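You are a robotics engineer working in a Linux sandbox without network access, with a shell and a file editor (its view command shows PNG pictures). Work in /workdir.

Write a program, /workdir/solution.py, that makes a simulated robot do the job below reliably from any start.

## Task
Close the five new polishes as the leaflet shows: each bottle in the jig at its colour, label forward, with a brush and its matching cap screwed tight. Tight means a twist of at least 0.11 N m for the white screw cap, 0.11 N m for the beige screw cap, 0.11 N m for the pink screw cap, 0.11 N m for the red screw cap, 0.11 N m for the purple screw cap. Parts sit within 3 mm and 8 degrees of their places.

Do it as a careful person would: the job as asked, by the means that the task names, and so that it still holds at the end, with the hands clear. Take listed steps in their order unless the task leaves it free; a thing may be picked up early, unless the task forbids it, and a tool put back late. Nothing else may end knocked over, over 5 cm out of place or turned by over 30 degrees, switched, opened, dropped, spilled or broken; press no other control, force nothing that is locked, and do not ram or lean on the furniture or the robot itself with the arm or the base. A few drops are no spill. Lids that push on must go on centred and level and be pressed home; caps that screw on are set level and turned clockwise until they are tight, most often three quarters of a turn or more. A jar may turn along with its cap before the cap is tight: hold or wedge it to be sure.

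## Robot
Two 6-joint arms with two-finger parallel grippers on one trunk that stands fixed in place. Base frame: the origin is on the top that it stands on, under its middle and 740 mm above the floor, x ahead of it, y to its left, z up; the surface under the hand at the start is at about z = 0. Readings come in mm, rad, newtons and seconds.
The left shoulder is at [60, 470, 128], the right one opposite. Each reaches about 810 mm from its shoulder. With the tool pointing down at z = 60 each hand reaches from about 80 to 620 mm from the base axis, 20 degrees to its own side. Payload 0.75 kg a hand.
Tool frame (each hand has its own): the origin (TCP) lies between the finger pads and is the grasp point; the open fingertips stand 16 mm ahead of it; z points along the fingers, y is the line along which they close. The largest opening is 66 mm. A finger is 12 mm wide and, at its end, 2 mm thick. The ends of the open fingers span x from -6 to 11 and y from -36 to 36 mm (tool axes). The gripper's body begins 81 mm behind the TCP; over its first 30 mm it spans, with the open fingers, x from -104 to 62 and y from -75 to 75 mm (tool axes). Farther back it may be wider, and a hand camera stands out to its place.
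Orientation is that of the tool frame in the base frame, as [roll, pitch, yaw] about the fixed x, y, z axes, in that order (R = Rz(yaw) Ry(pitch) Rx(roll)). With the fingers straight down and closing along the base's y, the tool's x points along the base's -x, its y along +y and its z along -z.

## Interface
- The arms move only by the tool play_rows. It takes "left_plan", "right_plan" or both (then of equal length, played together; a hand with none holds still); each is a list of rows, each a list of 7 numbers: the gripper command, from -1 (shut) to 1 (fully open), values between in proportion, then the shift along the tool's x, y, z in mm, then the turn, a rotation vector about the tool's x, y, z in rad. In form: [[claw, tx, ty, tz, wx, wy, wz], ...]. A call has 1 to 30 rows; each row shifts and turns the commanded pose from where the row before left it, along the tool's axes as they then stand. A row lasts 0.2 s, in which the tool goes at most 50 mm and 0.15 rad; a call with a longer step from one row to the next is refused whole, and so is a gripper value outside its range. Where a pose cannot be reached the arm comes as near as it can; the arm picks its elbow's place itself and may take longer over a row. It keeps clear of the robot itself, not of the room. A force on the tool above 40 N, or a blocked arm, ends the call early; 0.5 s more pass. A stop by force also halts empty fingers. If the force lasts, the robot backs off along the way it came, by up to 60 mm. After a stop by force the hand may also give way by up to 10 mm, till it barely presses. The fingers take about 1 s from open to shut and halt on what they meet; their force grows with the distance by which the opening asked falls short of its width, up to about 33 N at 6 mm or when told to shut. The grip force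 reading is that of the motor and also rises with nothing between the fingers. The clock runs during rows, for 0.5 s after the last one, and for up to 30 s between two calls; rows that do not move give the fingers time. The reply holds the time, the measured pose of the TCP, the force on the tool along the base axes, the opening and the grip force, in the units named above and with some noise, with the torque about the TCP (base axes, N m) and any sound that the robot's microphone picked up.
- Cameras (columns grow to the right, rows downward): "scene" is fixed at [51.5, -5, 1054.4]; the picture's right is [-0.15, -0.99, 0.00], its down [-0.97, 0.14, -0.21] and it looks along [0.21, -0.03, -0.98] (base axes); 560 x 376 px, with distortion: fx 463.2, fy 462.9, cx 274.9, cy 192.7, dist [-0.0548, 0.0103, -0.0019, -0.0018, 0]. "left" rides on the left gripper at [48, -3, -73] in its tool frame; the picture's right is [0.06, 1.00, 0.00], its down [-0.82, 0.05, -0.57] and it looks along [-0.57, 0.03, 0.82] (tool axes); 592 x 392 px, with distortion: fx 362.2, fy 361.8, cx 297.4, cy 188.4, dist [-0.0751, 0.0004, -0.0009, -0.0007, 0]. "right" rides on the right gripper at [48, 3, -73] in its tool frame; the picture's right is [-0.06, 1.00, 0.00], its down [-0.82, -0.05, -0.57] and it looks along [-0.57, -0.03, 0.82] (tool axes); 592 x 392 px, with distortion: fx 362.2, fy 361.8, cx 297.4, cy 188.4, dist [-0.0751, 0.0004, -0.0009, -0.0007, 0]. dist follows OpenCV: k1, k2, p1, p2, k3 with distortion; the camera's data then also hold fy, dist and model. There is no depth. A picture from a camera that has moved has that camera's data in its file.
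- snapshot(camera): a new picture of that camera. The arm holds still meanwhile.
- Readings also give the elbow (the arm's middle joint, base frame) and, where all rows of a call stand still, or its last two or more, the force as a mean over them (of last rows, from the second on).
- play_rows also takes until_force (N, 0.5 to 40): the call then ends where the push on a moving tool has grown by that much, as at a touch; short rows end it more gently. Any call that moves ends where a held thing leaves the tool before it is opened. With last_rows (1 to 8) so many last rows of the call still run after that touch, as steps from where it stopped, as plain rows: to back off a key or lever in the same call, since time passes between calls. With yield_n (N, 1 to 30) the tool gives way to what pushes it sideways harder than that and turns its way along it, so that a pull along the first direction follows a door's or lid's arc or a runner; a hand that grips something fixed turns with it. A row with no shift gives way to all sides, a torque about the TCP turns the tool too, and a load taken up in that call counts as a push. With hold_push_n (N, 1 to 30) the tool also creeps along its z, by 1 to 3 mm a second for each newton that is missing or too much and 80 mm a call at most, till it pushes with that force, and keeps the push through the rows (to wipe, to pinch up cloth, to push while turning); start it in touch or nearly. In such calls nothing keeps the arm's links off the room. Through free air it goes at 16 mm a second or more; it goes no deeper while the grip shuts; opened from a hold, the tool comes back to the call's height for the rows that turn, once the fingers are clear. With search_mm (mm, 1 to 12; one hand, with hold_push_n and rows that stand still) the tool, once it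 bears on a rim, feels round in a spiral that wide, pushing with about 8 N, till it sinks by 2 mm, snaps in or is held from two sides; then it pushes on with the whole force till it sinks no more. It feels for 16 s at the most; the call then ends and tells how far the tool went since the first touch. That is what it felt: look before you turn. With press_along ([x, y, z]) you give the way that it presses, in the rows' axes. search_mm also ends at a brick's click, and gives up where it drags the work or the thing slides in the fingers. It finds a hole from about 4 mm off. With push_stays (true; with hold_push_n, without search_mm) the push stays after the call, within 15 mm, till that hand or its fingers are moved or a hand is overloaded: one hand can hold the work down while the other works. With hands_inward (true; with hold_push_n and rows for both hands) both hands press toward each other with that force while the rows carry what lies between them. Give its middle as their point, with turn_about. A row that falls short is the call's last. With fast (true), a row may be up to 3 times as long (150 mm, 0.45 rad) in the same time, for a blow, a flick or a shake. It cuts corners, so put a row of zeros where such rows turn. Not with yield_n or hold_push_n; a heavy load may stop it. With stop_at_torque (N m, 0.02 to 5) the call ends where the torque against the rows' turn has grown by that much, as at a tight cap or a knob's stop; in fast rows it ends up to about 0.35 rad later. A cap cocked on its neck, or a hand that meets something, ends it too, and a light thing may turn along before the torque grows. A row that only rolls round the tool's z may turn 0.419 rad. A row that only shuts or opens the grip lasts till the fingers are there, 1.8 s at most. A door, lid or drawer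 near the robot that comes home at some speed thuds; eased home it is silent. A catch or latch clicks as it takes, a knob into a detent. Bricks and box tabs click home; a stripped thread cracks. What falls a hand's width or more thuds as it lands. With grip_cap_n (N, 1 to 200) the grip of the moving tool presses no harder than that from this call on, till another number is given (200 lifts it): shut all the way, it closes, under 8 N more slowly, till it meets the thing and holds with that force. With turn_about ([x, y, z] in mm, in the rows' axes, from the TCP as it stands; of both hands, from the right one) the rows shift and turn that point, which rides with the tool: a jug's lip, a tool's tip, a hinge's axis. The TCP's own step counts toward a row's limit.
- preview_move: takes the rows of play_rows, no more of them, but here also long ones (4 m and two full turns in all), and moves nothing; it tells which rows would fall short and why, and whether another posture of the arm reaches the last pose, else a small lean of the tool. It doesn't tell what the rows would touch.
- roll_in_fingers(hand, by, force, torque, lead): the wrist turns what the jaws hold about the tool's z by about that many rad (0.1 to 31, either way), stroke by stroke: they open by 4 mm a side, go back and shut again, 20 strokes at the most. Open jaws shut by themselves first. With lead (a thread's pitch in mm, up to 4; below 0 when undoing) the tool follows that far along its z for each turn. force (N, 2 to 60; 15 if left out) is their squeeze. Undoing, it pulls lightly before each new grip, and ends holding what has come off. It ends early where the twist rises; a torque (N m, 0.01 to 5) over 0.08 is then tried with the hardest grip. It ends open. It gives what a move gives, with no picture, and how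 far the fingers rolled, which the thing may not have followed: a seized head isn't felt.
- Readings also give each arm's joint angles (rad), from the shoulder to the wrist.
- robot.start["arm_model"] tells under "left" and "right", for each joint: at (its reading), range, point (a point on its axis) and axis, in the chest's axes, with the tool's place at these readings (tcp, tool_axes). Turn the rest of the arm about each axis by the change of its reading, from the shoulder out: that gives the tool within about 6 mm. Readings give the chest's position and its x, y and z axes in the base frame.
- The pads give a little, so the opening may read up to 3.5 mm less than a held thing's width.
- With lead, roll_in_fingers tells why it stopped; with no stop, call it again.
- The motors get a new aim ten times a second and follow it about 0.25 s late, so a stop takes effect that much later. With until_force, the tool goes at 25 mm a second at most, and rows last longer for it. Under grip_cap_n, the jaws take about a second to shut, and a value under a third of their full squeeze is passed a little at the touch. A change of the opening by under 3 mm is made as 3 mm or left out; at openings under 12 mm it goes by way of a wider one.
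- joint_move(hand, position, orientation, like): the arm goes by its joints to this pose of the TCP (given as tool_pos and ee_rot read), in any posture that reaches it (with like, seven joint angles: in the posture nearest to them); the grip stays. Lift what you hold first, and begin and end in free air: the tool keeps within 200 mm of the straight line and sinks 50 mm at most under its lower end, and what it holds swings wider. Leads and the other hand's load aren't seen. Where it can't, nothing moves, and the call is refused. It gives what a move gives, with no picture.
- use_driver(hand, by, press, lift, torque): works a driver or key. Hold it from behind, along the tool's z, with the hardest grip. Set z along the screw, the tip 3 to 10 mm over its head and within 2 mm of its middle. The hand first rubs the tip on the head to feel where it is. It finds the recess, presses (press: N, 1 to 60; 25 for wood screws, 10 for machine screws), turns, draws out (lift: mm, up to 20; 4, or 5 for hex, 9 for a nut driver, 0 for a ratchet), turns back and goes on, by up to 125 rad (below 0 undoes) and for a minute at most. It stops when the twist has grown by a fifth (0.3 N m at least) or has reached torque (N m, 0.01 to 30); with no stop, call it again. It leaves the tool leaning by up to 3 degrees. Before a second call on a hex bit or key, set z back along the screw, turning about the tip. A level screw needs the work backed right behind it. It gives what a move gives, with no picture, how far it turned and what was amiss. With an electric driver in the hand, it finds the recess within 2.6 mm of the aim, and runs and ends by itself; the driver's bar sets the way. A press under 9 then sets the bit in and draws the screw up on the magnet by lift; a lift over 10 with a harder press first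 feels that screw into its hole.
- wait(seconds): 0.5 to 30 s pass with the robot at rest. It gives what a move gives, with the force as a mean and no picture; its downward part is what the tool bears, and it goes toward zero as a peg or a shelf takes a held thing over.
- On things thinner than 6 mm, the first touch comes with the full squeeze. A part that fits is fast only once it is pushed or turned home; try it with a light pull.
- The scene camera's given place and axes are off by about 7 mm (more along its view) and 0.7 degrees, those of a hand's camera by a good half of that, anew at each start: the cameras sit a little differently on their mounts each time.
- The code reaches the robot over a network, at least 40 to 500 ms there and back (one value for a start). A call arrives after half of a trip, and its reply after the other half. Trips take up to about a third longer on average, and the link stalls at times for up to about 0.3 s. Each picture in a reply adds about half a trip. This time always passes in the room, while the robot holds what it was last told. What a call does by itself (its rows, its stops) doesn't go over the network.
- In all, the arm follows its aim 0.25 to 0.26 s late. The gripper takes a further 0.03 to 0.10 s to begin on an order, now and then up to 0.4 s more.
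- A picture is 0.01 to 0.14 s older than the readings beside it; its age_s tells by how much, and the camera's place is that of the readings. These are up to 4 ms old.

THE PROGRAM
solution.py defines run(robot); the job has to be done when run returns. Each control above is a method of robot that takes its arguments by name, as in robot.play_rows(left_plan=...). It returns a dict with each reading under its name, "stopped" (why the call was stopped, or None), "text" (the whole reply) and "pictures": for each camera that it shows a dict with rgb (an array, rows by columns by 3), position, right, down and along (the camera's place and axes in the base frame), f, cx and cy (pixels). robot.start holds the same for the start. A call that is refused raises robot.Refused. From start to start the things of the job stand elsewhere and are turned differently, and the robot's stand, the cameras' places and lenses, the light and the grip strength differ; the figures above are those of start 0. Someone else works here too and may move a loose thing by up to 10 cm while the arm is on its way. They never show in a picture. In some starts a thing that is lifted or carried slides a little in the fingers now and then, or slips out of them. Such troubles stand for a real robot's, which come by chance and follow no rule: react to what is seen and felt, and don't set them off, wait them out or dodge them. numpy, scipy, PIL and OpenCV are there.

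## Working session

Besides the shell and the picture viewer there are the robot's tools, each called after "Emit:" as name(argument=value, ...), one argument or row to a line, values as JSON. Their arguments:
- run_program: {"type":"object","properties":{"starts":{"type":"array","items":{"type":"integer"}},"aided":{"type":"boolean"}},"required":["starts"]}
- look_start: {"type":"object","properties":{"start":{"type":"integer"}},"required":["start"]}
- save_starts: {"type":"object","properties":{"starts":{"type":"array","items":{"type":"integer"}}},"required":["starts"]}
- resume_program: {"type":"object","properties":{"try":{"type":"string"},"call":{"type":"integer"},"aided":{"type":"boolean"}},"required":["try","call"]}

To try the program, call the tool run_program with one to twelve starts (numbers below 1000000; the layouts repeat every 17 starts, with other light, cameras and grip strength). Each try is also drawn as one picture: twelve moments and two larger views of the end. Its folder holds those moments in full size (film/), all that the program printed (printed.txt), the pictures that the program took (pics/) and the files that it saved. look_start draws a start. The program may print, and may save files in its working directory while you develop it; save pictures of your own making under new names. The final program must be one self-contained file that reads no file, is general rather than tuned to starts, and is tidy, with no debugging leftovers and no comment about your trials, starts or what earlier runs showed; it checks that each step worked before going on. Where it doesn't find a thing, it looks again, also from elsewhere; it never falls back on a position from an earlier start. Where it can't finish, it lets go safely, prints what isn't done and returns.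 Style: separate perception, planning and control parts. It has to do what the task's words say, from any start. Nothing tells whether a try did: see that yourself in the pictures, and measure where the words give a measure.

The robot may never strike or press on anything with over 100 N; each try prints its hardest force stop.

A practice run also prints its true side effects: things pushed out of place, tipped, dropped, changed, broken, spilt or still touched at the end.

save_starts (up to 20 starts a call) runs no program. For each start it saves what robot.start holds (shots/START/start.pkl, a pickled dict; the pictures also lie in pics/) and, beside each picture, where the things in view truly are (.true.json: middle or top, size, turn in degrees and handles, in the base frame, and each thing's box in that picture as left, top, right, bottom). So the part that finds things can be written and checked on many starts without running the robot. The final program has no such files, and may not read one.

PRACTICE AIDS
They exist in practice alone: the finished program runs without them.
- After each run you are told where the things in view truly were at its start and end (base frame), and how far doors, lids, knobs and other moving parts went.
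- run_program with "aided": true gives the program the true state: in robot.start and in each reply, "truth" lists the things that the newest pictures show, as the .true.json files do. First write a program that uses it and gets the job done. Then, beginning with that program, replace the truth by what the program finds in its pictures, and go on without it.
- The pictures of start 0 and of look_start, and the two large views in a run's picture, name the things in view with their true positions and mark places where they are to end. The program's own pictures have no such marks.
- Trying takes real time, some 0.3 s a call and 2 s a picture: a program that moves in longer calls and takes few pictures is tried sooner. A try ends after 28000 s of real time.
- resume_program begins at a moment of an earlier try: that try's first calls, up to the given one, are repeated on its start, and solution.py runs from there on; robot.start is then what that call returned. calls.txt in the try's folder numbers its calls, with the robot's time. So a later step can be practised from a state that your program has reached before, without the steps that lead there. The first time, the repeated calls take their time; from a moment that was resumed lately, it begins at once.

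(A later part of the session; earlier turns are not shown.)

```bash
cd /workdir/dev; cat src/f_plan.py
```

```text
# ======================================================================================================================
# Planning: the scene, grips and moves
# ======================================================================================================================

TIP, PAD = FINGER[0, 0], 3.2    # z of the fingertips and x of their middle, in the tool frame
LEEWAY = 9.0                    # how much wider than a part the fingers open
STANDOFF = 45.0                 # how far above a grip the hand arrives and leaves
SAG = 25.0                      # the most by which an outstretched arm arrives too low, and some room
BASES = {hand: column(*SHOULDER[hand][:2], 104, 82) for hand in HANDS}
ROBOT = [column(0, 0, 50, 50), column(0, 0, 40, 100), column(0, 0, 21, 1100), *BASES.values(),
         *(column(*SHOULDER[hand][:2], 55, 180) for hand in HANDS)]


class Scene:
    """Where the things are, as far as that is known."""

    def __init__(self):
        self.jig = self.rack = self.leaflet = None
        self.mapped = False
        self.bottles, self.caps = ([Part(kind, colour) for colour in range(5)] for kind in (BOTTLES, CAPS))
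        self.brushes = [Part(BRUSHES, BLACK, oriented=True) for _ in range(5)]
        self.no_room = []       # ground that is not bare table

    @property
    def parts(self):
        return self.bottles + self.brushes + self.caps

    def seat(self, kind, pocket, turned=0.0):
        """The pose of a part that has been set in its place and, if it is a cap, screwed on by this angle."""
        screwed = min(THREAD_PITCH * turned / (2 * np.pi), THREAD_LENGTH)
        return self.jig @ shift(*POCKETS[pocket, :2], kind.seat - screwed)

    def lacking(self, pocket):
        """The kind of part that is next to be put in or tightened at a pocket; None once its polish is closed."""
        filled = [part.kind for part in self.parts if part.pocket == pocket and (part.tight or part.kind is not CAPS)]
        return next((kind for kind in (BOTTLES, BRUSHES, CAPS) if kind not in filled), None)

    def nests(self, part):
        """A missing part as it would be in each free hole or place that it may have fallen into."""
        kind = part.kind
        pockets = [i for i in range(5) if self.lacking(i) is kind and (kind is not CAPS or i == part.colour)]
        places = [(self.seat(kind, i, part.turned), None if kind is BOTTLES else i) for i in pockets]
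        if kind is BRUSHES:
            places += [(self.rack @ shift(*hole), None) for hole in HOLES]
        taken = [other.pose[:3, 3] for other in self.parts if other.kind is kind and other.pose is not None]
        return [Part(kind, part.colour, pose, sunk=kind.sunk, pocket=pocket) for pose, pocket in places
                if all(np.linalg.norm(pose[:3, 3] - other) > 15 for other in taken)]

    def levels(self, kind, point):
        """The heights of what a part may rest on near a point."""
        tops = [(self.jig, JIG_SIZE)]
        if kind is BRUSHES:
            tops += [(self.rack, RACK_SIZE), (self.jig, [*JIG_SIZE[:2], BOTTLES.seat + BOTTLES.height])]
        return [0.0, BOARD_TOP] + [size[Z] for pose, size in tops if distance(point * [1, 1, 0], box(pose, size)) < 25]

    def stand(self):
        """The leaflet on its stand or, until that has been found, all the space that it could fill."""
        if self.leaflet is None:
            return box(shift(400) @ turn(Z, -np.pi / 2) @ turn(X, np.radians(54)), (700, 340, 200), (0, 170, -100))
        return box(self.leaflet @ SHEET, (*SHEET_SIZE + [30, 10], 200), (0, 0, -95))

    def furniture(self):
        """The robot, the things that stay where they are, and the space beyond the ends of the surveyed table."""
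        right_end = -530 if self.rack is None else self.rack[Y, 3] - 355
        beyond_the_ends = [box(shift(690, right_end - 200), (1000, 400, 2000)), box(shift(y=805), (2000, 400, 2000))]
        things = ROBOT + [self.stand()] + beyond_the_ends
        if self.jig is not None:
            things.append(box(self.jig, JIG_SIZE, (0, 0, JIG_SIZE[Z] / 2)))
        if self.rack is not None:
            things.append(box(self.rack, RACK_SIZE, (0, 0, RACK_SIZE[Z] / 2)))
            things.append(box(self.rack, BOARD_SIZE * [1, 1, 2], BOARD_MIDDLE, 10))
        return things

    def bodies(self, *left_out):
        return [box(part.pose, (2 * half, 2 * half, top - foot), (0, 0, (foot + top) / 2), 4.5 if half == 14 else half)
                for part in self.parts if part.pose is not None and part not in left_out
                for half, foot, top in part.kind.sections]

    def obstacles(self, *left_out):
        """All that a hand must keep clear of; until the parts have been mapped, all the space they could fill."""
        unknown = [] if self.mapped else [box(shift(), (1200, 1400, 140))]
        return self.furniture() + self.bodies(*left_out) + unknown

    def has_room(self, part, *rivals):
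        """Whether a part could be where it is thought to be without standing in something else."""
        axis = apply(part.pose, np.linspace(5, part.kind.height - 2, 8)[:, None] * UP)
        room = min(distance(axis, obstacle).min() for obstacle in self.furniture() + self.bodies(part, *rivals))
        taken = any(np.linalg.norm(other.middle - part.middle) < 8 for other in self.parts
                    if other.pose is not None and other.kind is part.kind and other is not part and other not in rivals)
        return not taken and (part.nested or room > part.kind.width / 2 - 12)

    def is_open_ground(self, point, eye):
        """Whether a part could lie there: on the table, not in the robot, and not hidden by the leaflet."""
        along, behind, _ = apply(inverse(self.leaflet), point)[0]
        return (-60 < point[X] < 600 and abs(point[Y]) < 620
                and not (behind > -8 and abs(along) < SHEET_SIZE[X] / 2 + 15)
                and distance(np.linspace(point, eye, 40), self.stand()).min() > 0
                and min(distance(point, obstacle) for obstacle in ROBOT) > 0)

    def free_spots(self, part, count=6):
        """Well spread places on the bare table with the most room around them."""
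        points = np.column_stack(grid(np.arange(90, 400, 20), np.arange(-380, 381, 20), [2.0]))
        room = np.min([distance(points, obstacle) for obstacle in self.obstacles(part) + self.no_room], 0)
        worth = np.minimum(room, 75) - 0.03 * np.abs(points[:, Y]) - 0.03 * np.abs(points[:, X] - 230)
        spots = []
        for i in np.argsort(-worth):
            apart = all(np.linalg.norm(points[i] - spot) > 90 for spot in spots)
            if room[i] > 32 and apart and self.is_open_ground(points[i], points[i] + 200 * UP):
                spots.append(points[i])
        return spots[:count]


def held_spheres(kind, hold):
    """A held part as spheres in the tool frame."""
    rows = [[0, 0, z, half * (1.25 if half == 14 else 1)] for half, foot, top in kind.sections
            for z in np.linspace(foot + 0.7 * half, top - 0.7 * half, 4)]
    return np.c_[apply(hold, np.array(rows)[:, :3]), np.array(rows)[:, 3]]


@dataclass(frozen=True)
class Style:
    """A way to take a part: by its "sides", "ends" or "stem", the fingers opening wider than that by the leeway."""
    kind: Kind
    by: str = "sides"
    leeway: float = LEEWAY

    @property
    def width(self):
        return {"sides": self.kind.width, "ends": self.kind.height, "stem": STEM_WIDTH}[self.by]

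    @property
    def opening(self):
        return self.width + self.leeway

    def grips(self):
        """Tool poses in the part's frame, and how much each is disliked; with little leeway, also off its middle."""
        kind, cramped, dislike = self.kind, self.leeway < LEEWAY, 0.07 * (LEEWAY - self.leeway)
        if self.by == "ends":
            asides = [-5, 0, 5] if cramped else [0]
            side, flip, depth, aside = grid(np.arange(0, 6.28, np.pi / 18), [0, np.pi], [7, 5], asides)
            poses = kind.middle @ turn(Z, side) @ turn(X, np.pi / 2) @ turn(Z, flip)
            return poses @ shift(aside - PAD, 0, depth - TIP), dislike + 0.05 * (10 - depth) + 0.02 * np.abs(aside)
        pinches = np.array(STEM_PINCHES if self.by == "stem" else kind.pinches + cramped * kind.end_pinches)
        sides = np.arange(4 if kind.square else 1) * np.pi / 2
        side, lean, choice = grid(sides, np.radians(kind.leans), range(len(pinches)))
        height, depth = pinches[choice].T
        if self.by == "stem":
            dislike += 0.2 + 0.06 * choice ** 2
        else:
            dislike += 0.35 * np.where(choice < len(kind.pinches), choice, 0.5)
        dislike += np.clip(-lean, 0, 0.4) * (1 if kind is BRUSHES else 0.1)     # the camera then misses the lower end
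        return shift(z=height) @ attitude(side, lean) @ shift(-PAD, 0, depth - TIP), dislike


def twins(kind, pose):
    """The poses that come to the same; for a part that lies, only those that let the fingers close about level."""
    if kind.square:
        return pose[None]
    if is_upright(pose):
        return pose @ turn(Z, np.arange(0, 6.28, np.pi / 12))
    return pose @ turn(Z, bearing(pose[Z]) + np.add(*grid([0, np.pi], np.radians([0, -12, 12, -24, 24]))))


def ease(model, tools, opening, obstacles):
    """How easily an arm works at these tool poses and on the way down to them: up to 3, or -inf where it cannot."""
    flat = tools.reshape(-1, 4, 4)
    body = hand_spheres(opening)
    result = np.full(len(flat), -np.inf)
    room = np.min([joint_room(model.joints(raised(model, flat, height))) for height in (0, STANDOFF + 20)], 0)
    able = np.flatnonzero((room > 0.07) & (apply(flat, body[-20:, :3])[..., Z].min(1) > 15))
    low = clearance(model, flat[able], body, obstacles, 4)
    able, low = able[low > 0.8], low[low > 0.8]
    above = np.min([clearance(model, raised(model, flat[able], height), body, obstacles, 8)
                    for height in (8, 22, STANDOFF)], 0)
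    value = np.minimum(low / 3, 1) + above / 8 + np.minimum(room[able] / 0.3, 1)
    lean = np.arccos(np.clip(-flat[able, Z, Z], -1, 1))
    value -= 0.6 * lean + 1.5 * np.maximum(lean - 0.9, 0) + 1.5 * np.abs(flat[able, Z, Y])
    for height in (0, STANDOFF):        # the robot keeps clear of its base by its own readings
        as_read = forward(model.hand, model.joints(raised(model, flat[able], height)))[1]
        spare = (distance(apply(as_read, body[:, :3]), BASES[model.hand]) - body[:, 3]).min(1, initial=24)
        value -= (24 - spare) / 20 + np.maximum(14 - spare, 0) / 8
    for mishap in model.mishaps:
        value -= np.exp(-((gap(flat[able], mishap) / [25, 25, 25, 0.3, 0.3, 0.3]) ** 2).sum(1))
    result[able] = np.where(above > 0.8, value, -np.inf)
    return result.reshape(tools.shape[:-2])


@dataclass
class Move:
    """One hand takes a part with this grip (its pose in the part's frame) and sets it at the goal."""
    model: ArmModel
    part: Part
    style: Style
    grip: np.ndarray
    twin: np.ndarray    # the twin of the part's frame, in that frame, to which the grip is squared
    goal: np.ndarray
    pocket: int         # None where the part is only laid down, to be taken anew
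    worth: float


class Planner:
    """Finds how a part, taken in one style, gets to a goal."""

    def __init__(self, models, scene, part, style):
        self.models, self.scene, self.part, self.style = models, scene, part, style
        self.grips, self.dislike = style.grips()
        self.obstacles = scene.obstacles(part)
        lowest = apply(part.pose, part.kind.outline[:, POINT])[:, Z].min()
        if BOARD_TOP / 2 < lowest < 1.5 * BOARD_TOP and part.kind is not CAPS and part.sunk < 0:
            self.obstacles.append(column(*part.middle[:2], 45, BOARD_TOP))
        below = [level for level in scene.levels(part.kind, part.middle) if level < lowest + 2.5]
        too_low = max([level + 0.3 - lowest for level in below] + [0])
        self.taking = {model: self.rate(model, shift(z=too_low) @ part.pose) for model in models}

    def rate(self, model, pose, among=None):
        """The ease of each grip (columns) on each twin (rows) of a pose; only grips among the given ones are rated."""
        poses = twins(self.part.kind, pose)
        among = np.ones(len(self.grips), bool) if among is None else among
        result = np.full((len(poses), len(self.grips)), -np.inf)
        if among.any():
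            result[:, among] = ease(model, poses[:, None] @ self.grips[among], self.style.opening, self.obstacles)
        return result

    def worth(self, first, second):
        first, second = first.max(0), second.max(0)
        return 0.6 * np.minimum(first, second) + 0.2 * (first + second) - self.dislike

    def move(self, goal, pocket):
        """The best single move to the goal, or None."""
        moves = []
        for model, taking in self.taking.items():
            worth = self.worth(taking, self.rate(model, goal, np.isfinite(taking.max(0))))
            best = np.argmax(worth)
            if np.isfinite(worth[best]):
                twin = inverse(self.part.pose) @ twins(self.part.kind, self.part.pose)[np.argmax(taking[:, best])]
                grip = twin @ self.grips[best]
                moves.append(Move(model, self.part, self.style, grip, twin, goal, pocket, worth[best]))
        return max(moves, key=lambda move: move.worth, default=None)

    def stopovers(self, goal):
        """Poses on the bare table, each with the worth of the best move from there to the goal."""
        setting = {model: self.rate(model, goal) for model in self.models}
        return best_first((rest, max(self.worth(self.rate(model, rest, np.isfinite(there.max(0))), there).max()
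                                     for model, there in setting.items()))
                          for rest in table_rests(self.scene, self.part, self.part.kind.steady))

    def detour(self, stopovers):
        """The best move to one of the stopovers, worth no more than the move that is to follow; or None."""
        best = None
        for rest, onward in stopovers:
            if onward <= (best.worth if best else -np.inf):
                break
            move = self.move(rest, None)
            if move and (best is None or move.worth > best.worth):
                best, move.worth = move, min(move.worth, onward)
        return best


def plan(models, scene, parts, pocket):
    """The best next move that brings one of these parts toward a pocket, or None.

    A part goes by way of the open table where no grip suits both ends, where it lies in a tight spot, and where it is
    not known which way round it is.
    """
    def merit(move):
        return move.worth - 0.5 * (move.pocket is None)

    kind = parts[0].kind
    goal = scene.seat(kind, pocket)
    planners = [Planner(models, scene, part, Style(kind)) for part in parts]
    moves = [planner.move(goal, pocket) for planner in planners if planner.part.oriented]
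    for planner in planners[:2]:
        if not any(move and move.worth > 1.85 for move in moves):
            stopovers = planner.stopovers(goal)
            moves.append(planner.detour(stopovers))
            if max(taking.max() for taking in planner.taking.values()) < 1.5:
                anywhere = [(rest, max(onward, 1.5)) for rest, onward in stopovers]
                ways = ["sides"] if is_upright(planner.part.pose) else ["sides", "stem" if kind is BRUSHES else "ends"]
                moves += [Planner(models, scene, planner.part, Style(kind, by, leeway)).detour(anywhere)
                          for by in ways for leeway in (LEEWAY, LEEWAY / 2)]
    return max(filter(None, moves), key=merit, default=None)


def table_rests(scene, part, ways):
    """Poses in which a part may be put down on the bare table, in the first few of the ways in which it can rest."""
    for spot, (tilt, height) in itertools.product(scene.free_spots(part), part.kind.rests[:ways]):
        yaws = np.arange(0, 6.28, np.pi / 6) if tilt or part.kind.square else [0.0]
        for yaw, roll in itertools.product(yaws, np.arange(4 if tilt and part.kind.square else 1) * np.pi / 2):
            middle = shift(*spot[:2], height) @ turn(Z, yaw) @ turn(Y, np.radians(tilt)) @ turn(Z, roll)
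            yield middle @ inverse(part.kind.middle)


def screwing_sweep(model, cap, opening, obstacles):
    """An upright tool pose on the cap and the widest turn of the wrist that is free from there; None if none is."""
    q = model.joints(cap @ shift(z=CAPS.height - 5) @ attitude(0.0, 0.0))
    if np.isnan(q).any():
        return None, 0.0
    angles = np.linspace(-2.8, 2.8, 57)
    tools = model.tool(np.c_[np.tile(q[:5], (len(angles), 1)), angles])
    body = hand_spheres(opening)
    free = np.min([clearance(model, shift(z=height) @ tools, body, obstacles) for height in (-7, 0, 25)], 0) > 3
    runs = [list(run) for is_free, run in itertools.groupby(range(len(angles)), lambda i: free[i]) if is_free]
    if not runs:
        return None, 0.0
    run = max(runs, key=len)
    return tools[run[0]], angles[run[-1]] - angles[run[0]]
```

```bash
cd /workdir/dev; cat src/g_arm.py; cat src/j_job.py
```

```text
# ======================================================================================================================
# Control: one arm
# ======================================================================================================================

class Setback(Exception):
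    """A step did not go as planned; the job looks again and tries anew."""


class PlaceGone(Setback):
    """What is to take the held part is not where it was, so that there is no use in trying again there."""


class Arm:
    """Moves one hand to true poses, making up for the friction in its joints."""

    LONGEST_ROW = (49.0, 0.148)                                     # its shift and its turn
    STIR = np.array([0.001, 0.003, 0.002, 0.002, 0.002, 0.003])     # smaller steps do not count as a joint's motion
    LEEWAYS = np.array([0.2, 0.2, 1.2, 0.014, 0.014, 0.014])        # shifts and turns that count alike in steering
    TOUCH = 7.0                                                     # N; friction alone reads as less than this

    def __init__(self, robot, hand):
        self.robot, self.hand, self.reply = robot, hand, robot.start
        self.model = ArmModel(hand, inverse(self.read_pose()) @ camera_pose(robot.start["pictures"][hand]))
        self.aim = self.q               # where the joints are told to be
        self.trend = np.zeros(6)        # the way each joint went last
        self.driven = np.zeros(6, bool)
        self.width = self.opening

    def read_pose(self):
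        axes = Rotation.from_euler("xyz", self.reply[self.hand + "_ee_rot"]).as_matrix()
        return make_pose(axes, self.reply[self.hand + "_tool_pos"])

    @property
    def q(self):
        return backward(self.hand, self.read_pose())

    @property
    def pose(self):
        return self.model.tool(self.q)

    @property
    def opening(self):
        return self.reply[self.hand + "_opening"]

    @property
    def push(self):
        """The force in N with which the hand presses down."""
        return self.reply.get(self.hand + "_mean force", self.reply[self.hand + "_force"])[Z]

    @property
    def twist(self):
        """The torque in N m that the wrist exerts about the tool's axis."""
        return -float(np.dot(self.reply[self.hand + "_moment"], self.read_pose()[:3, Z]))

    def play(self, steps, rest=0, **options):
        """Play rows (shift and turn in the tool's axes) and some still ones; return why they stopped, if they did."""
        claw = float(np.clip(self.width / 33 - 1, -1, 1))
        rows = [[claw, *map(float, step)] for step in list(steps) + [np.zeros(6)] * rest]
        for first in range(0, len(rows), 30):
            try:
                self.reply = self.robot.play_rows(**{self.hand + "_plan": rows[first:first + 30]}, **options)
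            except self.robot.Refused as refusal:
                self.aim = self.q
                raise Setback(f"a move was refused: {refusal}") from None
            if self.reply["stopped"] or "out of reach" in self.reply["text"]:
                self.aim = self.q
                return self.reply["stopped"] or "out of reach"
        return None

    def command(self, aims, rest):
        """Send the joints' aims through these values, the first of which is the present one."""
        poses = forward(self.hand, np.array(aims))[1]
        steps = gap(inverse(poses[:-1]) @ poses[1:], np.eye(4))
        parts = np.ceil((np.linalg.norm(steps.reshape(-1, 2, 3), axis=2) / self.LONGEST_ROW).max(1))
        if parts.max() > 1:
            finer = [np.linspace(a, b, int(max(n, 1)) + 1)[1:] for a, b, n in zip(aims, aims[1:], parts)]
            return self.command([aims[0], *np.vstack(finer)], rest)
        self.aim = aims[-1]
        stopped = self.play(steps, rest)
        if stopped:
            raise Setback(f"the {self.hand} arm was stopped: {stopped}")

    def drive(self, targets, rest):
        """Go through joint angles, each joint's aim leading it by as much as its friction takes."""
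        if np.isnan(targets).any():
            raise Setback("a pose is out of reach")
        before, aims = self.q, [self.aim]
        lead, self.driven = self.aim - before, np.zeros(6, bool)
        for q in targets:
            moves = np.abs(q - before) > self.STIR
            self.trend, before = np.where(moves, np.sign(q - before), self.trend), np.where(moves, q, before)
            self.driven |= moves
            lead = np.where(self.driven, self.trend * slack(q), lead)
            aims.append(q + lead)
        self.command(aims, rest)

    def learn(self):
        """After a move through free air, take what friction does not explain for an offset of the joints."""
        q = self.q
        lead = self.aim - q
        self.aim = q + np.clip(lead + 0.7 * self.driven * (self.trend * slack(q) - lead), -slack(q), slack(q))

    def follow(self, path, rest=2):
        """Go through true tool poses in free air."""
        self.drive(self.model.joints(np.asarray(path)), rest)
        self.learn()

    def steer(self, goal, point):
        """Step toward a goal so that a point of the tool gets to its place.

        Shoulder and elbow are hard to reverse by a known amount, so a slight tilt of the wrist is preferred to that.
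        """
        q, exact = self.q, self.model.joints(goal)
        if not np.isnan(exact).any():
            effect = gap(self.model.tool(exact + 1e-4 * np.eye(6)) @ shift(*point), goal @ shift(*point)) / 1e-4
            effect, heavy = effect.T / self.LEEWAYS[:, None], self.trend * [0, 1, 1, 0, 0, 0]
            bounds = np.where(heavy > 0, 0, -1), np.where(heavy < 0, 0, 1)
            onward = lsq_linear(effect, effect @ (exact - q), bounds, "bvls")
            if onward.cost < 1.0:
                exact = q + onward.x
        self.drive([exact], rest=2)

    def offset(self, goal, point):
        """Where a point of the tool is, from its place in the goal."""
        return (apply(self.pose, point) - apply(goal, point))[0]

    def centre(self, goal, point, within):
        """Without changing its height, bring a point of the tool over its place in the goal."""
        level = raised(self.model, goal, self.offset(goal, point)[Z])
        trail=[] #D
        for tries in range(5):
            offset = self.offset(level, point)
            trail.append(f"{np.hypot(*offset[:2]):.1f}/{offset[Z]:.1f}") #D
            if np.hypot(*offset[:2]) < within * (1 + tries / 5):
                break
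            self.steer(level, point)
            self.learn()
        if len(trail)>1: say('   centre',*trail) #D

    def descend(self, goal, point, until=0.0, step=6.0, give=9.0):
        """Lower a point of the tool straight toward its place till it is this high over it; return its height.

        It ends early where the hand is borne: where it presses, or lags behind its aim by more than give.
        """
        level = height = self.offset(goal, point)[Z]
        trail=[] #D
        while height > until + 0.9 and height - level < (2.5 if self.push > self.TOUCH else give):
            asked = max((height - until) / np.ceil((height - until) / step), 2)
            level -= asked
            self.steer(raised(self.model, goal, level), point)
            before, height = height, self.offset(goal, point)[Z]
            trail.append(f"{np.hypot(*self.offset(goal,point)[:2]):.1f}/{height:.1f}({height-level:+.1f},{self.push:.0f}N)") #D
            if before - height > asked / 2 and self.push < self.TOUCH:
                self.learn()
                level = height
        say('   descend',until,*trail,np.degrees(gap(goal,self.pose)[3:]).round(1))
        return height

    def feel(self):
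        """Press down lightly and feel round in a small spiral till what is held sinks in."""
        self.play([], rest=2, hold_push_n=3, search_mm=3, press_along=(-UP @ self.read_pose()[:3, :3]).tolist())
        self.aim = self.q

    def relax(self):
        """Stop pressing on whatever the hand touches."""
        self.command([self.aim, self.q], rest=2)

    def rise(self, height):
        """Go up, as far as the arm reaches."""
        path = line(self.pose, raised(self.model, self.pose, height), 10)
        reached = np.cumprod(joint_room(self.model.joints(path)) > -0.01).astype(bool)
        if reached.any():
            self.follow(path[reached])

    def jaws(self, width):
        if abs(width - self.width) > 0.5:
            self.width = width
            self.play([], rest=4)

    def snap(self):
        return View(self.robot.snapshot(camera=self.hand)["pictures"][self.hand], self.model, self.opening)

    def roll(self, angle, step, lead=0.0, rest=0, **options):
        """Turn about the tool's axis alone, advancing by the lead for each turn."""
        count = max(1, int(np.ceil(abs(angle) / step)))
        row = np.array([0, 0, lead / (2 * np.pi), 0, 0, 1]) * angle / count
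        self.aim = backward(self.hand, forward(self.hand, self.aim)[1] @ shift(z=row[Z] * count) @ turn(Z, angle))
        return self.play([row] * count, rest, **options)


# ======================================================================================================================
# The job
# ======================================================================================================================

class Job:
    """The leaflet's steps in their order: all bottles, all brushes, then the caps."""

    def __init__(self, robot):
        self.scene = Scene()
        self.robot = Robot(robot, self.scene)
        self.watch = Watch(self.robot, self.scene)
        self.handling = Handling(self.robot, self.watch, self.scene)
        self.set_back = False       # whether a step has failed since the jig was last looked at

    def plan(self, parts, pocket):
        move = plan([arm.model for arm in self.robot.arms], self.scene, parts, pocket)
        if move is None:
            parts[0].looks = 0
            raise Setback(f"no hand can bring the {parts[0]} to its place")
        return move

    def advance(self, kind, pocket):
        """Make one move toward having a part of this kind in place at a pocket."""
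        if self.set_back:
            self.set_back = False
            self.watch.follow_jig()
        self.watch.find_missing()
        if self.scene.lacking(pocket) is not kind:
            return
        parts = [part for part in self.scene.parts
                 if part.kind is kind and (part.pocket is None if kind is BRUSHES else part.colour == pocket)]
        known = [part for part in parts if part.pose is not None]
        part = self.plan(known, pocket).part if len(known) > 1 else (known or parts)[0]
        if part.pocket is not None:
            self.handling.screw(part)
            return
        self.watch.study(part)
        if part.pocket is None:
            move = self.plan([part], pocket)
            say('MOVE',part,pocket,move.model.hand,move.style.by.upper()*(move.style.by!='sides')+'NARROW'*(move.style.leeway<5),np.degrees(np.arcsin(np.clip(move.grip[Z,X],-1,1))).round(),np.degrees(np.arccos(-0.99999*move.grip[Z,Z])).round(),np.degrees(np.arccos(-0.99999*(part.pose@move.grip)[Z,Z])).round(),move.pocket is not None,round(move.worth,1),part.middle)
            self.handling.carry(move)

    def persist(self, step, done):
        """Repeat a step until it has its effect, or has gone wrong or led nowhere too often."""
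        patience = 12
        while patience > 0 and not done():
            try:
                step()
                patience -= 2
            except Setback as setback:
                print("setback:", setback)
                say('SETBACK',setback)
                self.handling.get_clear()
                self.set_back = True
                patience -= 3

    def work(self):
        scene = self.scene
        self.persist(self.watch.map_scene, lambda: scene.mapped)
        for kind, hand in ((BOTTLES, "left"), (BRUSHES, "right"), (CAPS, "right")) if scene.mapped else ():
            far_first = np.argsort(-np.linalg.norm(apply(scene.jig, POCKETS) - SHOULDER[hand], axis=1)).tolist()
            for pocket in 2 * far_first:
                self.persist(lambda: self.advance(kind, pocket), lambda: scene.lacking(pocket) is not kind)

    def finish(self):
        """Let go, take the hands away, and tell what has been done and what has not."""
        if self.handling.part is not None:
            self.handling.put_down()
        for arm in self.robot.arms:
            self.persist(lambda: self.robot.park(arm), lambda: arm in self.robot.waiting)
        undone = {BOTTLES: "its bottle is not in the jig", BRUSHES: "it has no brush", CAPS: "its cap is not tight"}
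        for pocket, colour in enumerate(COLOURS):
            kind = self.scene.lacking(pocket)
            print(f"{colour} polish:", f"not done, {undone[kind]}" if kind else "closed")
            say('RESULT',colour,kind and kind.name)


def run(robot):
    job = Job(robot)
    try:
        job.work()
    finally:
        job.finish()
```

```bash
cd /workdir/dev; cat src/h_watch.py
```

```text
# ======================================================================================================================
# Control: moving about and looking
# ======================================================================================================================

OVER_ALL = box(shift(), (1200, 1400, 124))      # the space that loose parts may fill


class Robot:
    """Both arms, of which one works while the other waits at its side."""

    def __init__(self, robot, scene):
        self.scene = scene
        self.arms = [Arm(robot, hand) for hand in HANDS]
        self.waiting = set()

    def arm_of(self, model):
        return next(arm for arm in self.arms if arm.model is model)

    def nearest_first(self, point):
        return sorted(self.arms, key=lambda arm: np.linalg.norm(point[:2] - SHOULDER[arm.hand][:2]))

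    def go(self, arm, goal, load=np.zeros((0, 4))):
        """Move a hand through free air, with the spheres of what it holds."""
        body = np.vstack([hand_spheres(max(arm.opening, arm.width)), load])
        path = route(arm.model, arm.pose, goal, body, self.scene.obstacles())
        if path is None:
            say('   no route',arm.hand,arm.pose[:3,3],goal[:3,3])
            raise Setback(f"the {arm.hand} arm finds no free way")
        self.waiting.discard(arm)
        arm.follow(path, rest=3)

    def go_to_any(self, arm, tools):
        """Move a hand to the first of these poses that it gets to; False if there is none."""
        for tool in tools:
            with contextlib.suppress(Setback):
                self.go(arm, tool)
                return True
            with contextlib.suppress(Setback):
                arm.rise(30)
        return False

    def park(self, arm):
        if arm not in self.waiting:
            places = shift([250, 250, 300, 200], 0.93 * SHOULDER[arm.hand][Y], [220, 260, 240, 200]) @ attitude(0, 0)
            if not self.go_to_any(arm, places):
                raise Setback(f"the {arm.hand} arm does not get to its side")
            self.waiting.add(arm)

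    def make_way(self, arm):
        for other in self.arms:
            if other is not arm:
                self.park(other)

    def usable(self, arm, tools):
        """Which of these poses an open hand may take to look from."""
        obstacles = self.scene.obstacles() + [OVER_ALL]
        return ((joint_room(arm.model.joints(tools)) > 0.12)
                & (clearance(arm.model, tools, hand_spheres(66), obstacles) > 12))

    def look_from(self, arm, tools):
        """A picture from the first of these poses that the arm can get to, or None."""
        tools = tools[self.usable(arm, tools)][:3]
        if len(tools):
            self.make_way(arm)
            if self.go_to_any(arm, tools):
                arm.jaws(66)
                return arm.snap()
        return None

    def overview(self, point, arm=None, far=300):
        """A picture of the table around a point, or None."""
        for arm in [arm] if arm else self.nearest_first(point):
            outward = bearing(point - SHOULDER[arm.hand])
            view = self.look_from(arm, viewpoints(arm.model, point, outward + np.array([0, 0.6, -0.6, 1.5, -1.5]),
                                                  np.radians([-20, -10, 0, -30, 15]), [far, far - 50]))
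            if view:
                return view
        return None


class Watch:
    """Keeps the scene true to the table by looking with the hand cameras."""

    SURVEY = ((330, 390), (330, 240), (330, 80), (220, 0), (110, 80), (110, 240), (220, 160), (200, 390))
    WIDER = ((420, 0), (420, 160), (450, 320), (400, 480), (20, 160), (20, 300), (240, 500))
    AROUND = np.array([(0, 0, 0), (-90, 0, 0), (0, 90, 0), (90, 0, 0), (0, -90, 0)])
    # Views of the jig: how far along it, the heading against the way from the shoulder, the lean (degrees), the range.
    CALIBRATION = ((-70, -70, -15, 200), (70, -70, 15, 240), (0, -35, 35, 220), (0, 0, -25, 300), (-70, 0, 0, 190),
                   (70, 10, -10, 190), (0, 35, 25, 260), (70, 70, -15, 200), (-70, 70, 15, 220), (0, 130, 0, 220))

    def __init__(self, robot, scene):
        self.robot, self.scene = robot, scene
        self.sightings = []

    def sweep(self, places):
        """Pictures of these places, mirrored for the right arm."""
        views = [self.robot.overview(np.array([x, np.sign(SHOULDER[arm.hand][Y]) * y, 0.0]), arm)
                 for arm in self.robot.arms for x, y in places]
        return [view for view in views if view]

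    def sight_jig(self, view):
        """Improve the calibration by a view, if the jig shows in it."""
        view.update()
        fit = find_jig(view, self.scene.jig)
        if fit:
            self.sightings.append((view, inverse(view.pose) @ fit.pose, fit.information))
            self.scene.jig, _ = calibrate(self.sightings, fit.pose if self.scene.jig is None else self.scene.jig)
            say('  jig',view.model.hand,round(fit.quality,2),_[-1].round(1))

    def calibrate(self):
        for arm in self.robot.arms:
            side = np.sign(SHOULDER[arm.hand][Y])
            for along, heading, lean, far in self.CALIBRATION:
                target = apply(self.scene.jig, [along, 0, JIG_SIZE[Z]])[0]
                headings = bearing(target - SHOULDER[arm.hand]) + side * np.radians(heading) * np.array([1, 0.6])
                view = self.robot.look_from(arm, viewpoints(arm.model, target, headings,
                                                            np.radians([lean, lean / 2, 0, 15, 30]), [far, far + 40]))
                if view:
                    self.sight_jig(view)
                    yield view
        while True:
            self.scene.jig, misfits = calibrate(self.sightings, self.scene.jig)
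            if misfits.max() < 5:
                break
            say('  outlier',misfits.max())
            self.sightings.pop(np.argmax(misfits))
        say('CAL',{a.hand:a.model.errors.tolist() for a in self.robot.arms})
        if any(sum(view.model is arm.model for view, _, _ in self.sightings) < 5 for arm in self.robot.arms):
            raise Setback("the jig was not seen often enough to calibrate the arms")

    def map_scene(self):
        """Survey the table, calibrate both arms on the jig, and find all things."""
        scene, views = self.scene, []
        for places in (self.SURVEY, self.WIDER):
            views += self.sweep(places)
            for view in views:
                self.sight_jig(view)
            if scene.jig is not None:
                break
        else:
            raise Setback("the jig was not found")
        for view in views:
            view.update()
        scene.leaflet = find_leaflet(views)
        views += list(self.calibrate())
        for view in views:
            view.update()
        scene.leaflet, scene.rack = find_leaflet(views), find_rack(views)
        if scene.leaflet is None or scene.rack is None:
            views += self.sweep(self.WIDER)
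            scene.leaflet, scene.rack = find_leaflet(views), find_rack(views)
        if scene.leaflet is None or scene.rack is None:
            raise Setback("the leaflet or the brush rack was not found")
        for brush, hole in zip(scene.brushes, HOLES):
            brush.pose, brush.sunk = scene.rack @ shift(*hole), BRUSHES.sunk
        for pair in zip(scene.bottles, scene.caps):
            self.recognise(views, pair)
        self.sightings.clear()
        for part in scene.parts:
            if part.pose is None:
                self.search(part)
        scene.no_room = [column(*part.middle[:2], 60, BOARD_TOP) for part in scene.bottles if part.pose is not None]
        scene.mapped = True
        say('MAP jig',scene.jig[:2,3],np.degrees(bearing(scene.jig[:3,X])),'leaflet',scene.leaflet[:2,3],'rack',scene.rack[:2,3])

    def guesses(self, views, part):
        """Where these views may show a loose part: each guess is a part of its own, and comes with its likeness."""
        found, spots = [], colour_spots(views, part, self.scene.is_open_ground)
        for spot in spots[:8] if part.kind is BRUSHES else spots:
            guess = Part(part.kind, part.colour, views=best_views(views, spot, 4))
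            if guess.views:
                guess.pose, like = fit_resting(guess.views, guess, spot, self.scene.levels(part.kind, spot))[0]
                if self.scene.has_room(guess, part):
                    found.append((guess, like))
        return found

    def adopt(self, part, guess):
        part.pose, part.sunk, part.pocket, part.last = guess.pose, guess.sunk, guess.pocket, None
        part.views, part.looks = guess.views, guess.looks
        self.orient(part)

    def recognise(self, views, parts):
        """Find parts of one colour where these views show them beyond doubt."""
        def worth(choice):
            middles = [guess.middle for guess, _ in choice if guess]
            apart = all(np.linalg.norm(a - b) > 18 for a, b in itertools.combinations(middles, 2))
            return apart * sum(like for _, like in choice)

        options = [[(None, 0.0)] + [found for found in self.guesses(views, part) if found[1] > part.kind.likeness]
                   for part in parts]
        for part, (guess, _) in zip(parts, max(itertools.product(*options), key=worth)):
            if guess:
                self.adopt(part, guess)
                say('  found',part,part.middle,round(_,2))

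    def confirm(self, part, guess):
        """Look at a guess from close by and from two sides; if it holds, it is what is known of the part."""
        while guess.looks < 2:
            view = self.close_view(guess)
            if view is None:
                return False
            guess.views, guess.looks = guess.views + [view], guess.looks + 1
        if guess.nested:
            guess, like = fit_nested(guess)
        else:
            guess.pose, like = fit_loose(guess.views, guess, self.scene.levels(part.kind, guess.core))
        say('  CONFIRM',part,guess.middle,np.degrees(np.arccos(0.9999*guess.pose[Z,Z])).round(),guess.nested,round(like,2))
        if like < part.kind.likeness - 0.04 or not self.scene.has_room(guess, part):
            return False
        self.adopt(part, guess)
        return True

    def search(self, part):
        """Look for a missing part around where it was last seen, then all over the table."""
        near, tried, doubtful = [], [], []
        everywhere = [np.array([x, side * y, 0.0]) for x, y in self.SURVEY + self.WIDER for side in (1, -1)]
        if part.last is not None:
            near = part.last * [1, 1, 0] + self.AROUND
            everywhere.sort(key=lambda point: np.linalg.norm(point - part.last))
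        part.last = None

        def holds(guesses):
            for guess, _ in best_first(guesses):
                if all(np.linalg.norm(guess.middle - middle) > 8 for middle in tried):
                    tried.append(guess.middle)
                    if self.confirm(part, guess):
                        return True
            return False

        for points in (near, everywhere):
            for view in filter(None, (self.robot.overview(point, far=260) for point in points)):
                self.observe(view)
                guesses = self.guesses([view], part)
                for nest in self.scene.nests(part):
                    if view.shows(apply(nest.pose, nest.outline[:, POINT])).mean() > 0.8:
                        nest.views = [view]
                        guesses.append((nest, fit_nested(nest)[1]))
                say('  search',part,view.eye,[(g.middle.round(),round(l,2)) for g,l in guesses if l>0.3])
                if holds([found for found in guesses if found[1] > part.kind.plausible]):
                    return
                doubtful += [found for found in guesses if 0.2 < found[1] <= part.kind.plausible]
            if holds(best_first(doubtful)[:3]):
                return
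            doubtful = best_first(doubtful)[3:]

    def find_missing(self):
        """Look for the parts that have gone missing since the last time."""
        for part in 2 * self.scene.parts:
            if part.pose is None and part.last is not None:
                self.search(part)

    def lose(self, part):
        say('  LOST',part,part.middle)
        part.last, part.pose, part.pocket, part.sunk = part.middle, None, None, -1.0
        part.views, part.looks, part.oriented, part.tight = [], 0, False, False

    def blinds(self, part):
        """What may hide a part from a camera."""
        return self.scene.furniture() + self.scene.bodies(part)

    def orient(self, part):
        """Tell from a part's views which way round it is."""
        part.oriented = part.kind is BRUSHES or part.pocket is not None
        if not part.oriented:
            evidence = face_evidence(part, part.views, self.blinds(part))
            part.pose = telling_faces(part)[np.argmax(evidence)][0]
            part.oriented = np.diff(np.sort(evidence)[-2:])[0] > 1.35
            say('  evidence',part,evidence,part.oriented)

    def follow_up(self, part, view):
        """Add a view to what is known of a loose part. False if the part is not where it was thought to be."""
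        views = best_views(part.views, part.middle, 3) + [view]
        for afresh in (False,) if part.nested else (False, True) if part.looks >= 2 else (True,):
            if afresh:
                pose, _ = fit_loose(views, part, self.scene.levels(part.kind, part.core))
            else:
                pose, _ = refit(views, part, part.pose, tilt=0.2 if is_upright(part.pose) else 1.0)
            alone, like = refit([view], part, pose, slide=1.5)
            at=shift(z=part.mid_height) #D
            say('  follow',part,part.looks,afresh,np.degrees(np.arccos(0.99999*pose[Z,Z])).round(),gap(pose@at,part.pose@at)[:3],gap(alone@at,pose@at)*[1,1,1,57,57,57],round(like,2))
            apart = np.linalg.norm(apply(alone, part.mid_height * UP) - apply(pose, part.mid_height * UP))
            if like > part.kind.plausible and apart < 2.5:
                part.pose, part.views = pose, part.views + [view]
                if afresh or not part.oriented:
                    self.orient(part)
                return True
        return False

    def follow_rack(self, view):
        """Keep up with the rack, which shifts a little as brushes are drawn from it."""
        scene = self.scene
        fit = fit_outline([view], RACK, scene.rack, on_table(3, 1.5), (7, 4, 2, 1.3))
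        say('  rack',gap(fit.pose,scene.rack)*[1,1,1,57,57,57],round(fit.quality,2),round(fit.shown,2))
        moved = np.abs(apply(fit.pose, HOLES) - apply(scene.rack, HOLES)).max()
        if fit.quality > 0.5 and fit.shown > 0.3 and moved > 1.5:
            for brush in scene.brushes:
                if brush.nested and brush.pocket is None:
                    brush.pose, brush.views = fit.pose @ inverse(scene.rack) @ brush.pose, []
            scene.rack = fit.pose

    def follow_jig(self):
        """Look whether the jig has been shifted and, if so, measure it anew; what is set in it has gone along."""
        scene = self.scene
        views = filter(None, (self.robot.overview(point) for point in scene.jig[:3, 3] + self.AROUND))
        found = next(filter(None, (find_jig(view, scene.jig) for view in views)), None)
        say('  JIG',found and (gap(found.pose,scene.jig)*[1,1,1,57,57,57],round(found.quality,2)))
        if found and np.abs(apply(found.pose, POCKETS) - apply(scene.jig, POCKETS))[:, :2].max() > 5:
            guess = shift(*found.pose[:2, 3]) @ turn(Z, bearing(found.pose[:3, X]))
            views = [self.robot.overview(point, far=240) for point in apply(guess, POCKETS[::2])]
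            fit = fit_outline([view for view in views if view], JIG, guess, on_table(5, 3))
            say('  JIG ANEW',fit.pose[:3,3],np.degrees(bearing(fit.pose[:3,X])),round(fit.quality,2),sum(map(bool,views)))
            if fit.quality > 0.5:
                for part in scene.parts:
                    if part.pocket is not None:
                        part.pose = fit.pose @ inverse(scene.jig) @ part.pose
                scene.jig = fit.pose

    def observe(self, view, target=None):
        """Follow the target and the loose parts around it in a new view. False if one of them has been moved."""
        in_place = True
        for part in self.scene.parts:
            if part.pose is None or part.pocket is not None or part.kind is BRUSHES and part is not target:
                continue
            top = apply(part.pose, [0, 0, 0.6 * part.kind.height])
            plain = (view.shows(apply(part.pose, part.outline[:, POINT])).mean() > 0.9 and view.scale(part.middle) > 1.1
                     and unhidden(view.eye, top + circle(9, 0, 6), self.blinds(part)))
            if part is target or plain:
                if self.follow_up(part, view):
                    part.looks += int(part is target or view.scale(part.middle) > 1.5)
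                elif part is target or cover(view, part, part.pose)[1] < 0.2:
                    in_place = False
                    self.lose(part)
        return in_place

    def close_view(self, part, faces=()):
        """A picture of a part from where it shows these faces or tells most that is not yet known, or None."""
        blinds, middle = self.blinds(part), part.middle
        if not part.oriented and part.kind is not BRUSHES:
            evidence = face_evidence(part, part.views, blinds)
            faces = [face for (_, face), known in zip(telling_faces(part), evidence) if known > -1.4]
        earlier = [unit(view.eye - middle) for view in part.views[len(part.views) - part.looks:]]
        for arm in self.robot.nearest_first(middle):
            tools = viewpoints(arm.model, middle, np.arange(0, 6.28, np.pi / 8), np.radians([-25, -10, 5, 20, 30]),
                               [165, 190, 220])
            tools = tools[self.robot.usable(arm, tools)]
            eyes = (tools @ arm.model.lens)[:, :3, 3]
            worth = [sum(legibility(part, eye, face, blinds) for face in faces)
                     + min([1.0] + [np.linalg.norm(unit(eye - middle) - way) / 0.7 for way in earlier])
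                     + 2.0 * unhidden(eye, middle + circle(7, 0, 4), blinds) - np.linalg.norm(eye - middle) / 150
                     for eye in eyes]
            effort = np.abs(arm.model.joints(tools) - arm.q).max(1)
            view = self.robot.look_from(arm, tools[np.argsort(0.06 * effort - np.array(worth))])
            if view:
                return view
        return None

    def study(self, part):
        """Look at a loose part until its pose is sure and, if that can be seen, which way round it is."""
        for _ in range(6):
            if part.pose is None:
                self.search(part)
            self.find_missing()
            if part.pose is None:
                raise Setback(f"the {part} was not found")
            if part.pocket is not None or part.oriented and part.looks >= 2:
                return
            view = self.close_view(part)
            if view is None:
                break
            if part.kind is BRUSHES and part.nested:
                self.follow_rack(view)
            self.observe(view, part)
        if part.looks < 2:
            raise Setback(f"the {part} could not be made out")

    def verify(self, part, view):
        """Make sure that a part sits where it was put, by this view or, failing that, by others."""
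        part.views, part.looks = [], 0
        while view and part.looks < 3:
            pose, like = refit([view], part, part.pose, slide=1.5, rise=1.0)
            away = np.linalg.norm(apply(pose, part.mid_height * UP)[0] - part.middle)
            say('  SEAT',part,apply(pose, part.mid_height * UP)[0] - part.middle,round(like,2))
            if like > part.kind.plausible and away < 3.5:
                return
            part.views, part.looks = part.views + [view], part.looks + 1
            view = self.close_view(part)
        self.lose(part)
        raise Setback(f"the {part} is not where it was put")

    def check_bottle(self, bottle, view):
        """Make sure that the bottle which a view shows in the jig stands upright, with its label forward."""
        bottle.views, bottle.looks, label = [], 0, 0.0
        while bottle.looks < 2 and label <= 0.5 and (front := self.close_view(bottle, [bottle.pose @ LABEL])):
            bottle.views, bottle.looks = bottle.views + [front], bottle.looks + 1
            label = face_evidence(bottle, bottle.views, self.blinds(bottle))[0]
            say('  LABEL',bottle,face_evidence(bottle, bottle.views, self.blinds(bottle)),round(label_evidence(front,bottle.pose@LABEL),1),round(sharpness(front.eye,bottle.pose@LABEL),2))
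        if fit_nested(replace(bottle, views=bottle.views + [view]))[0].sunk < bottle.sunk:
            self.lose(bottle)
            raise Setback(f"the {bottle} is stuck in the mouth of its pocket")
        if label < -1:
            bottle.pocket, bottle.oriented = None, False
            raise Setback(f"the label of the {bottle} does not face forward")
```

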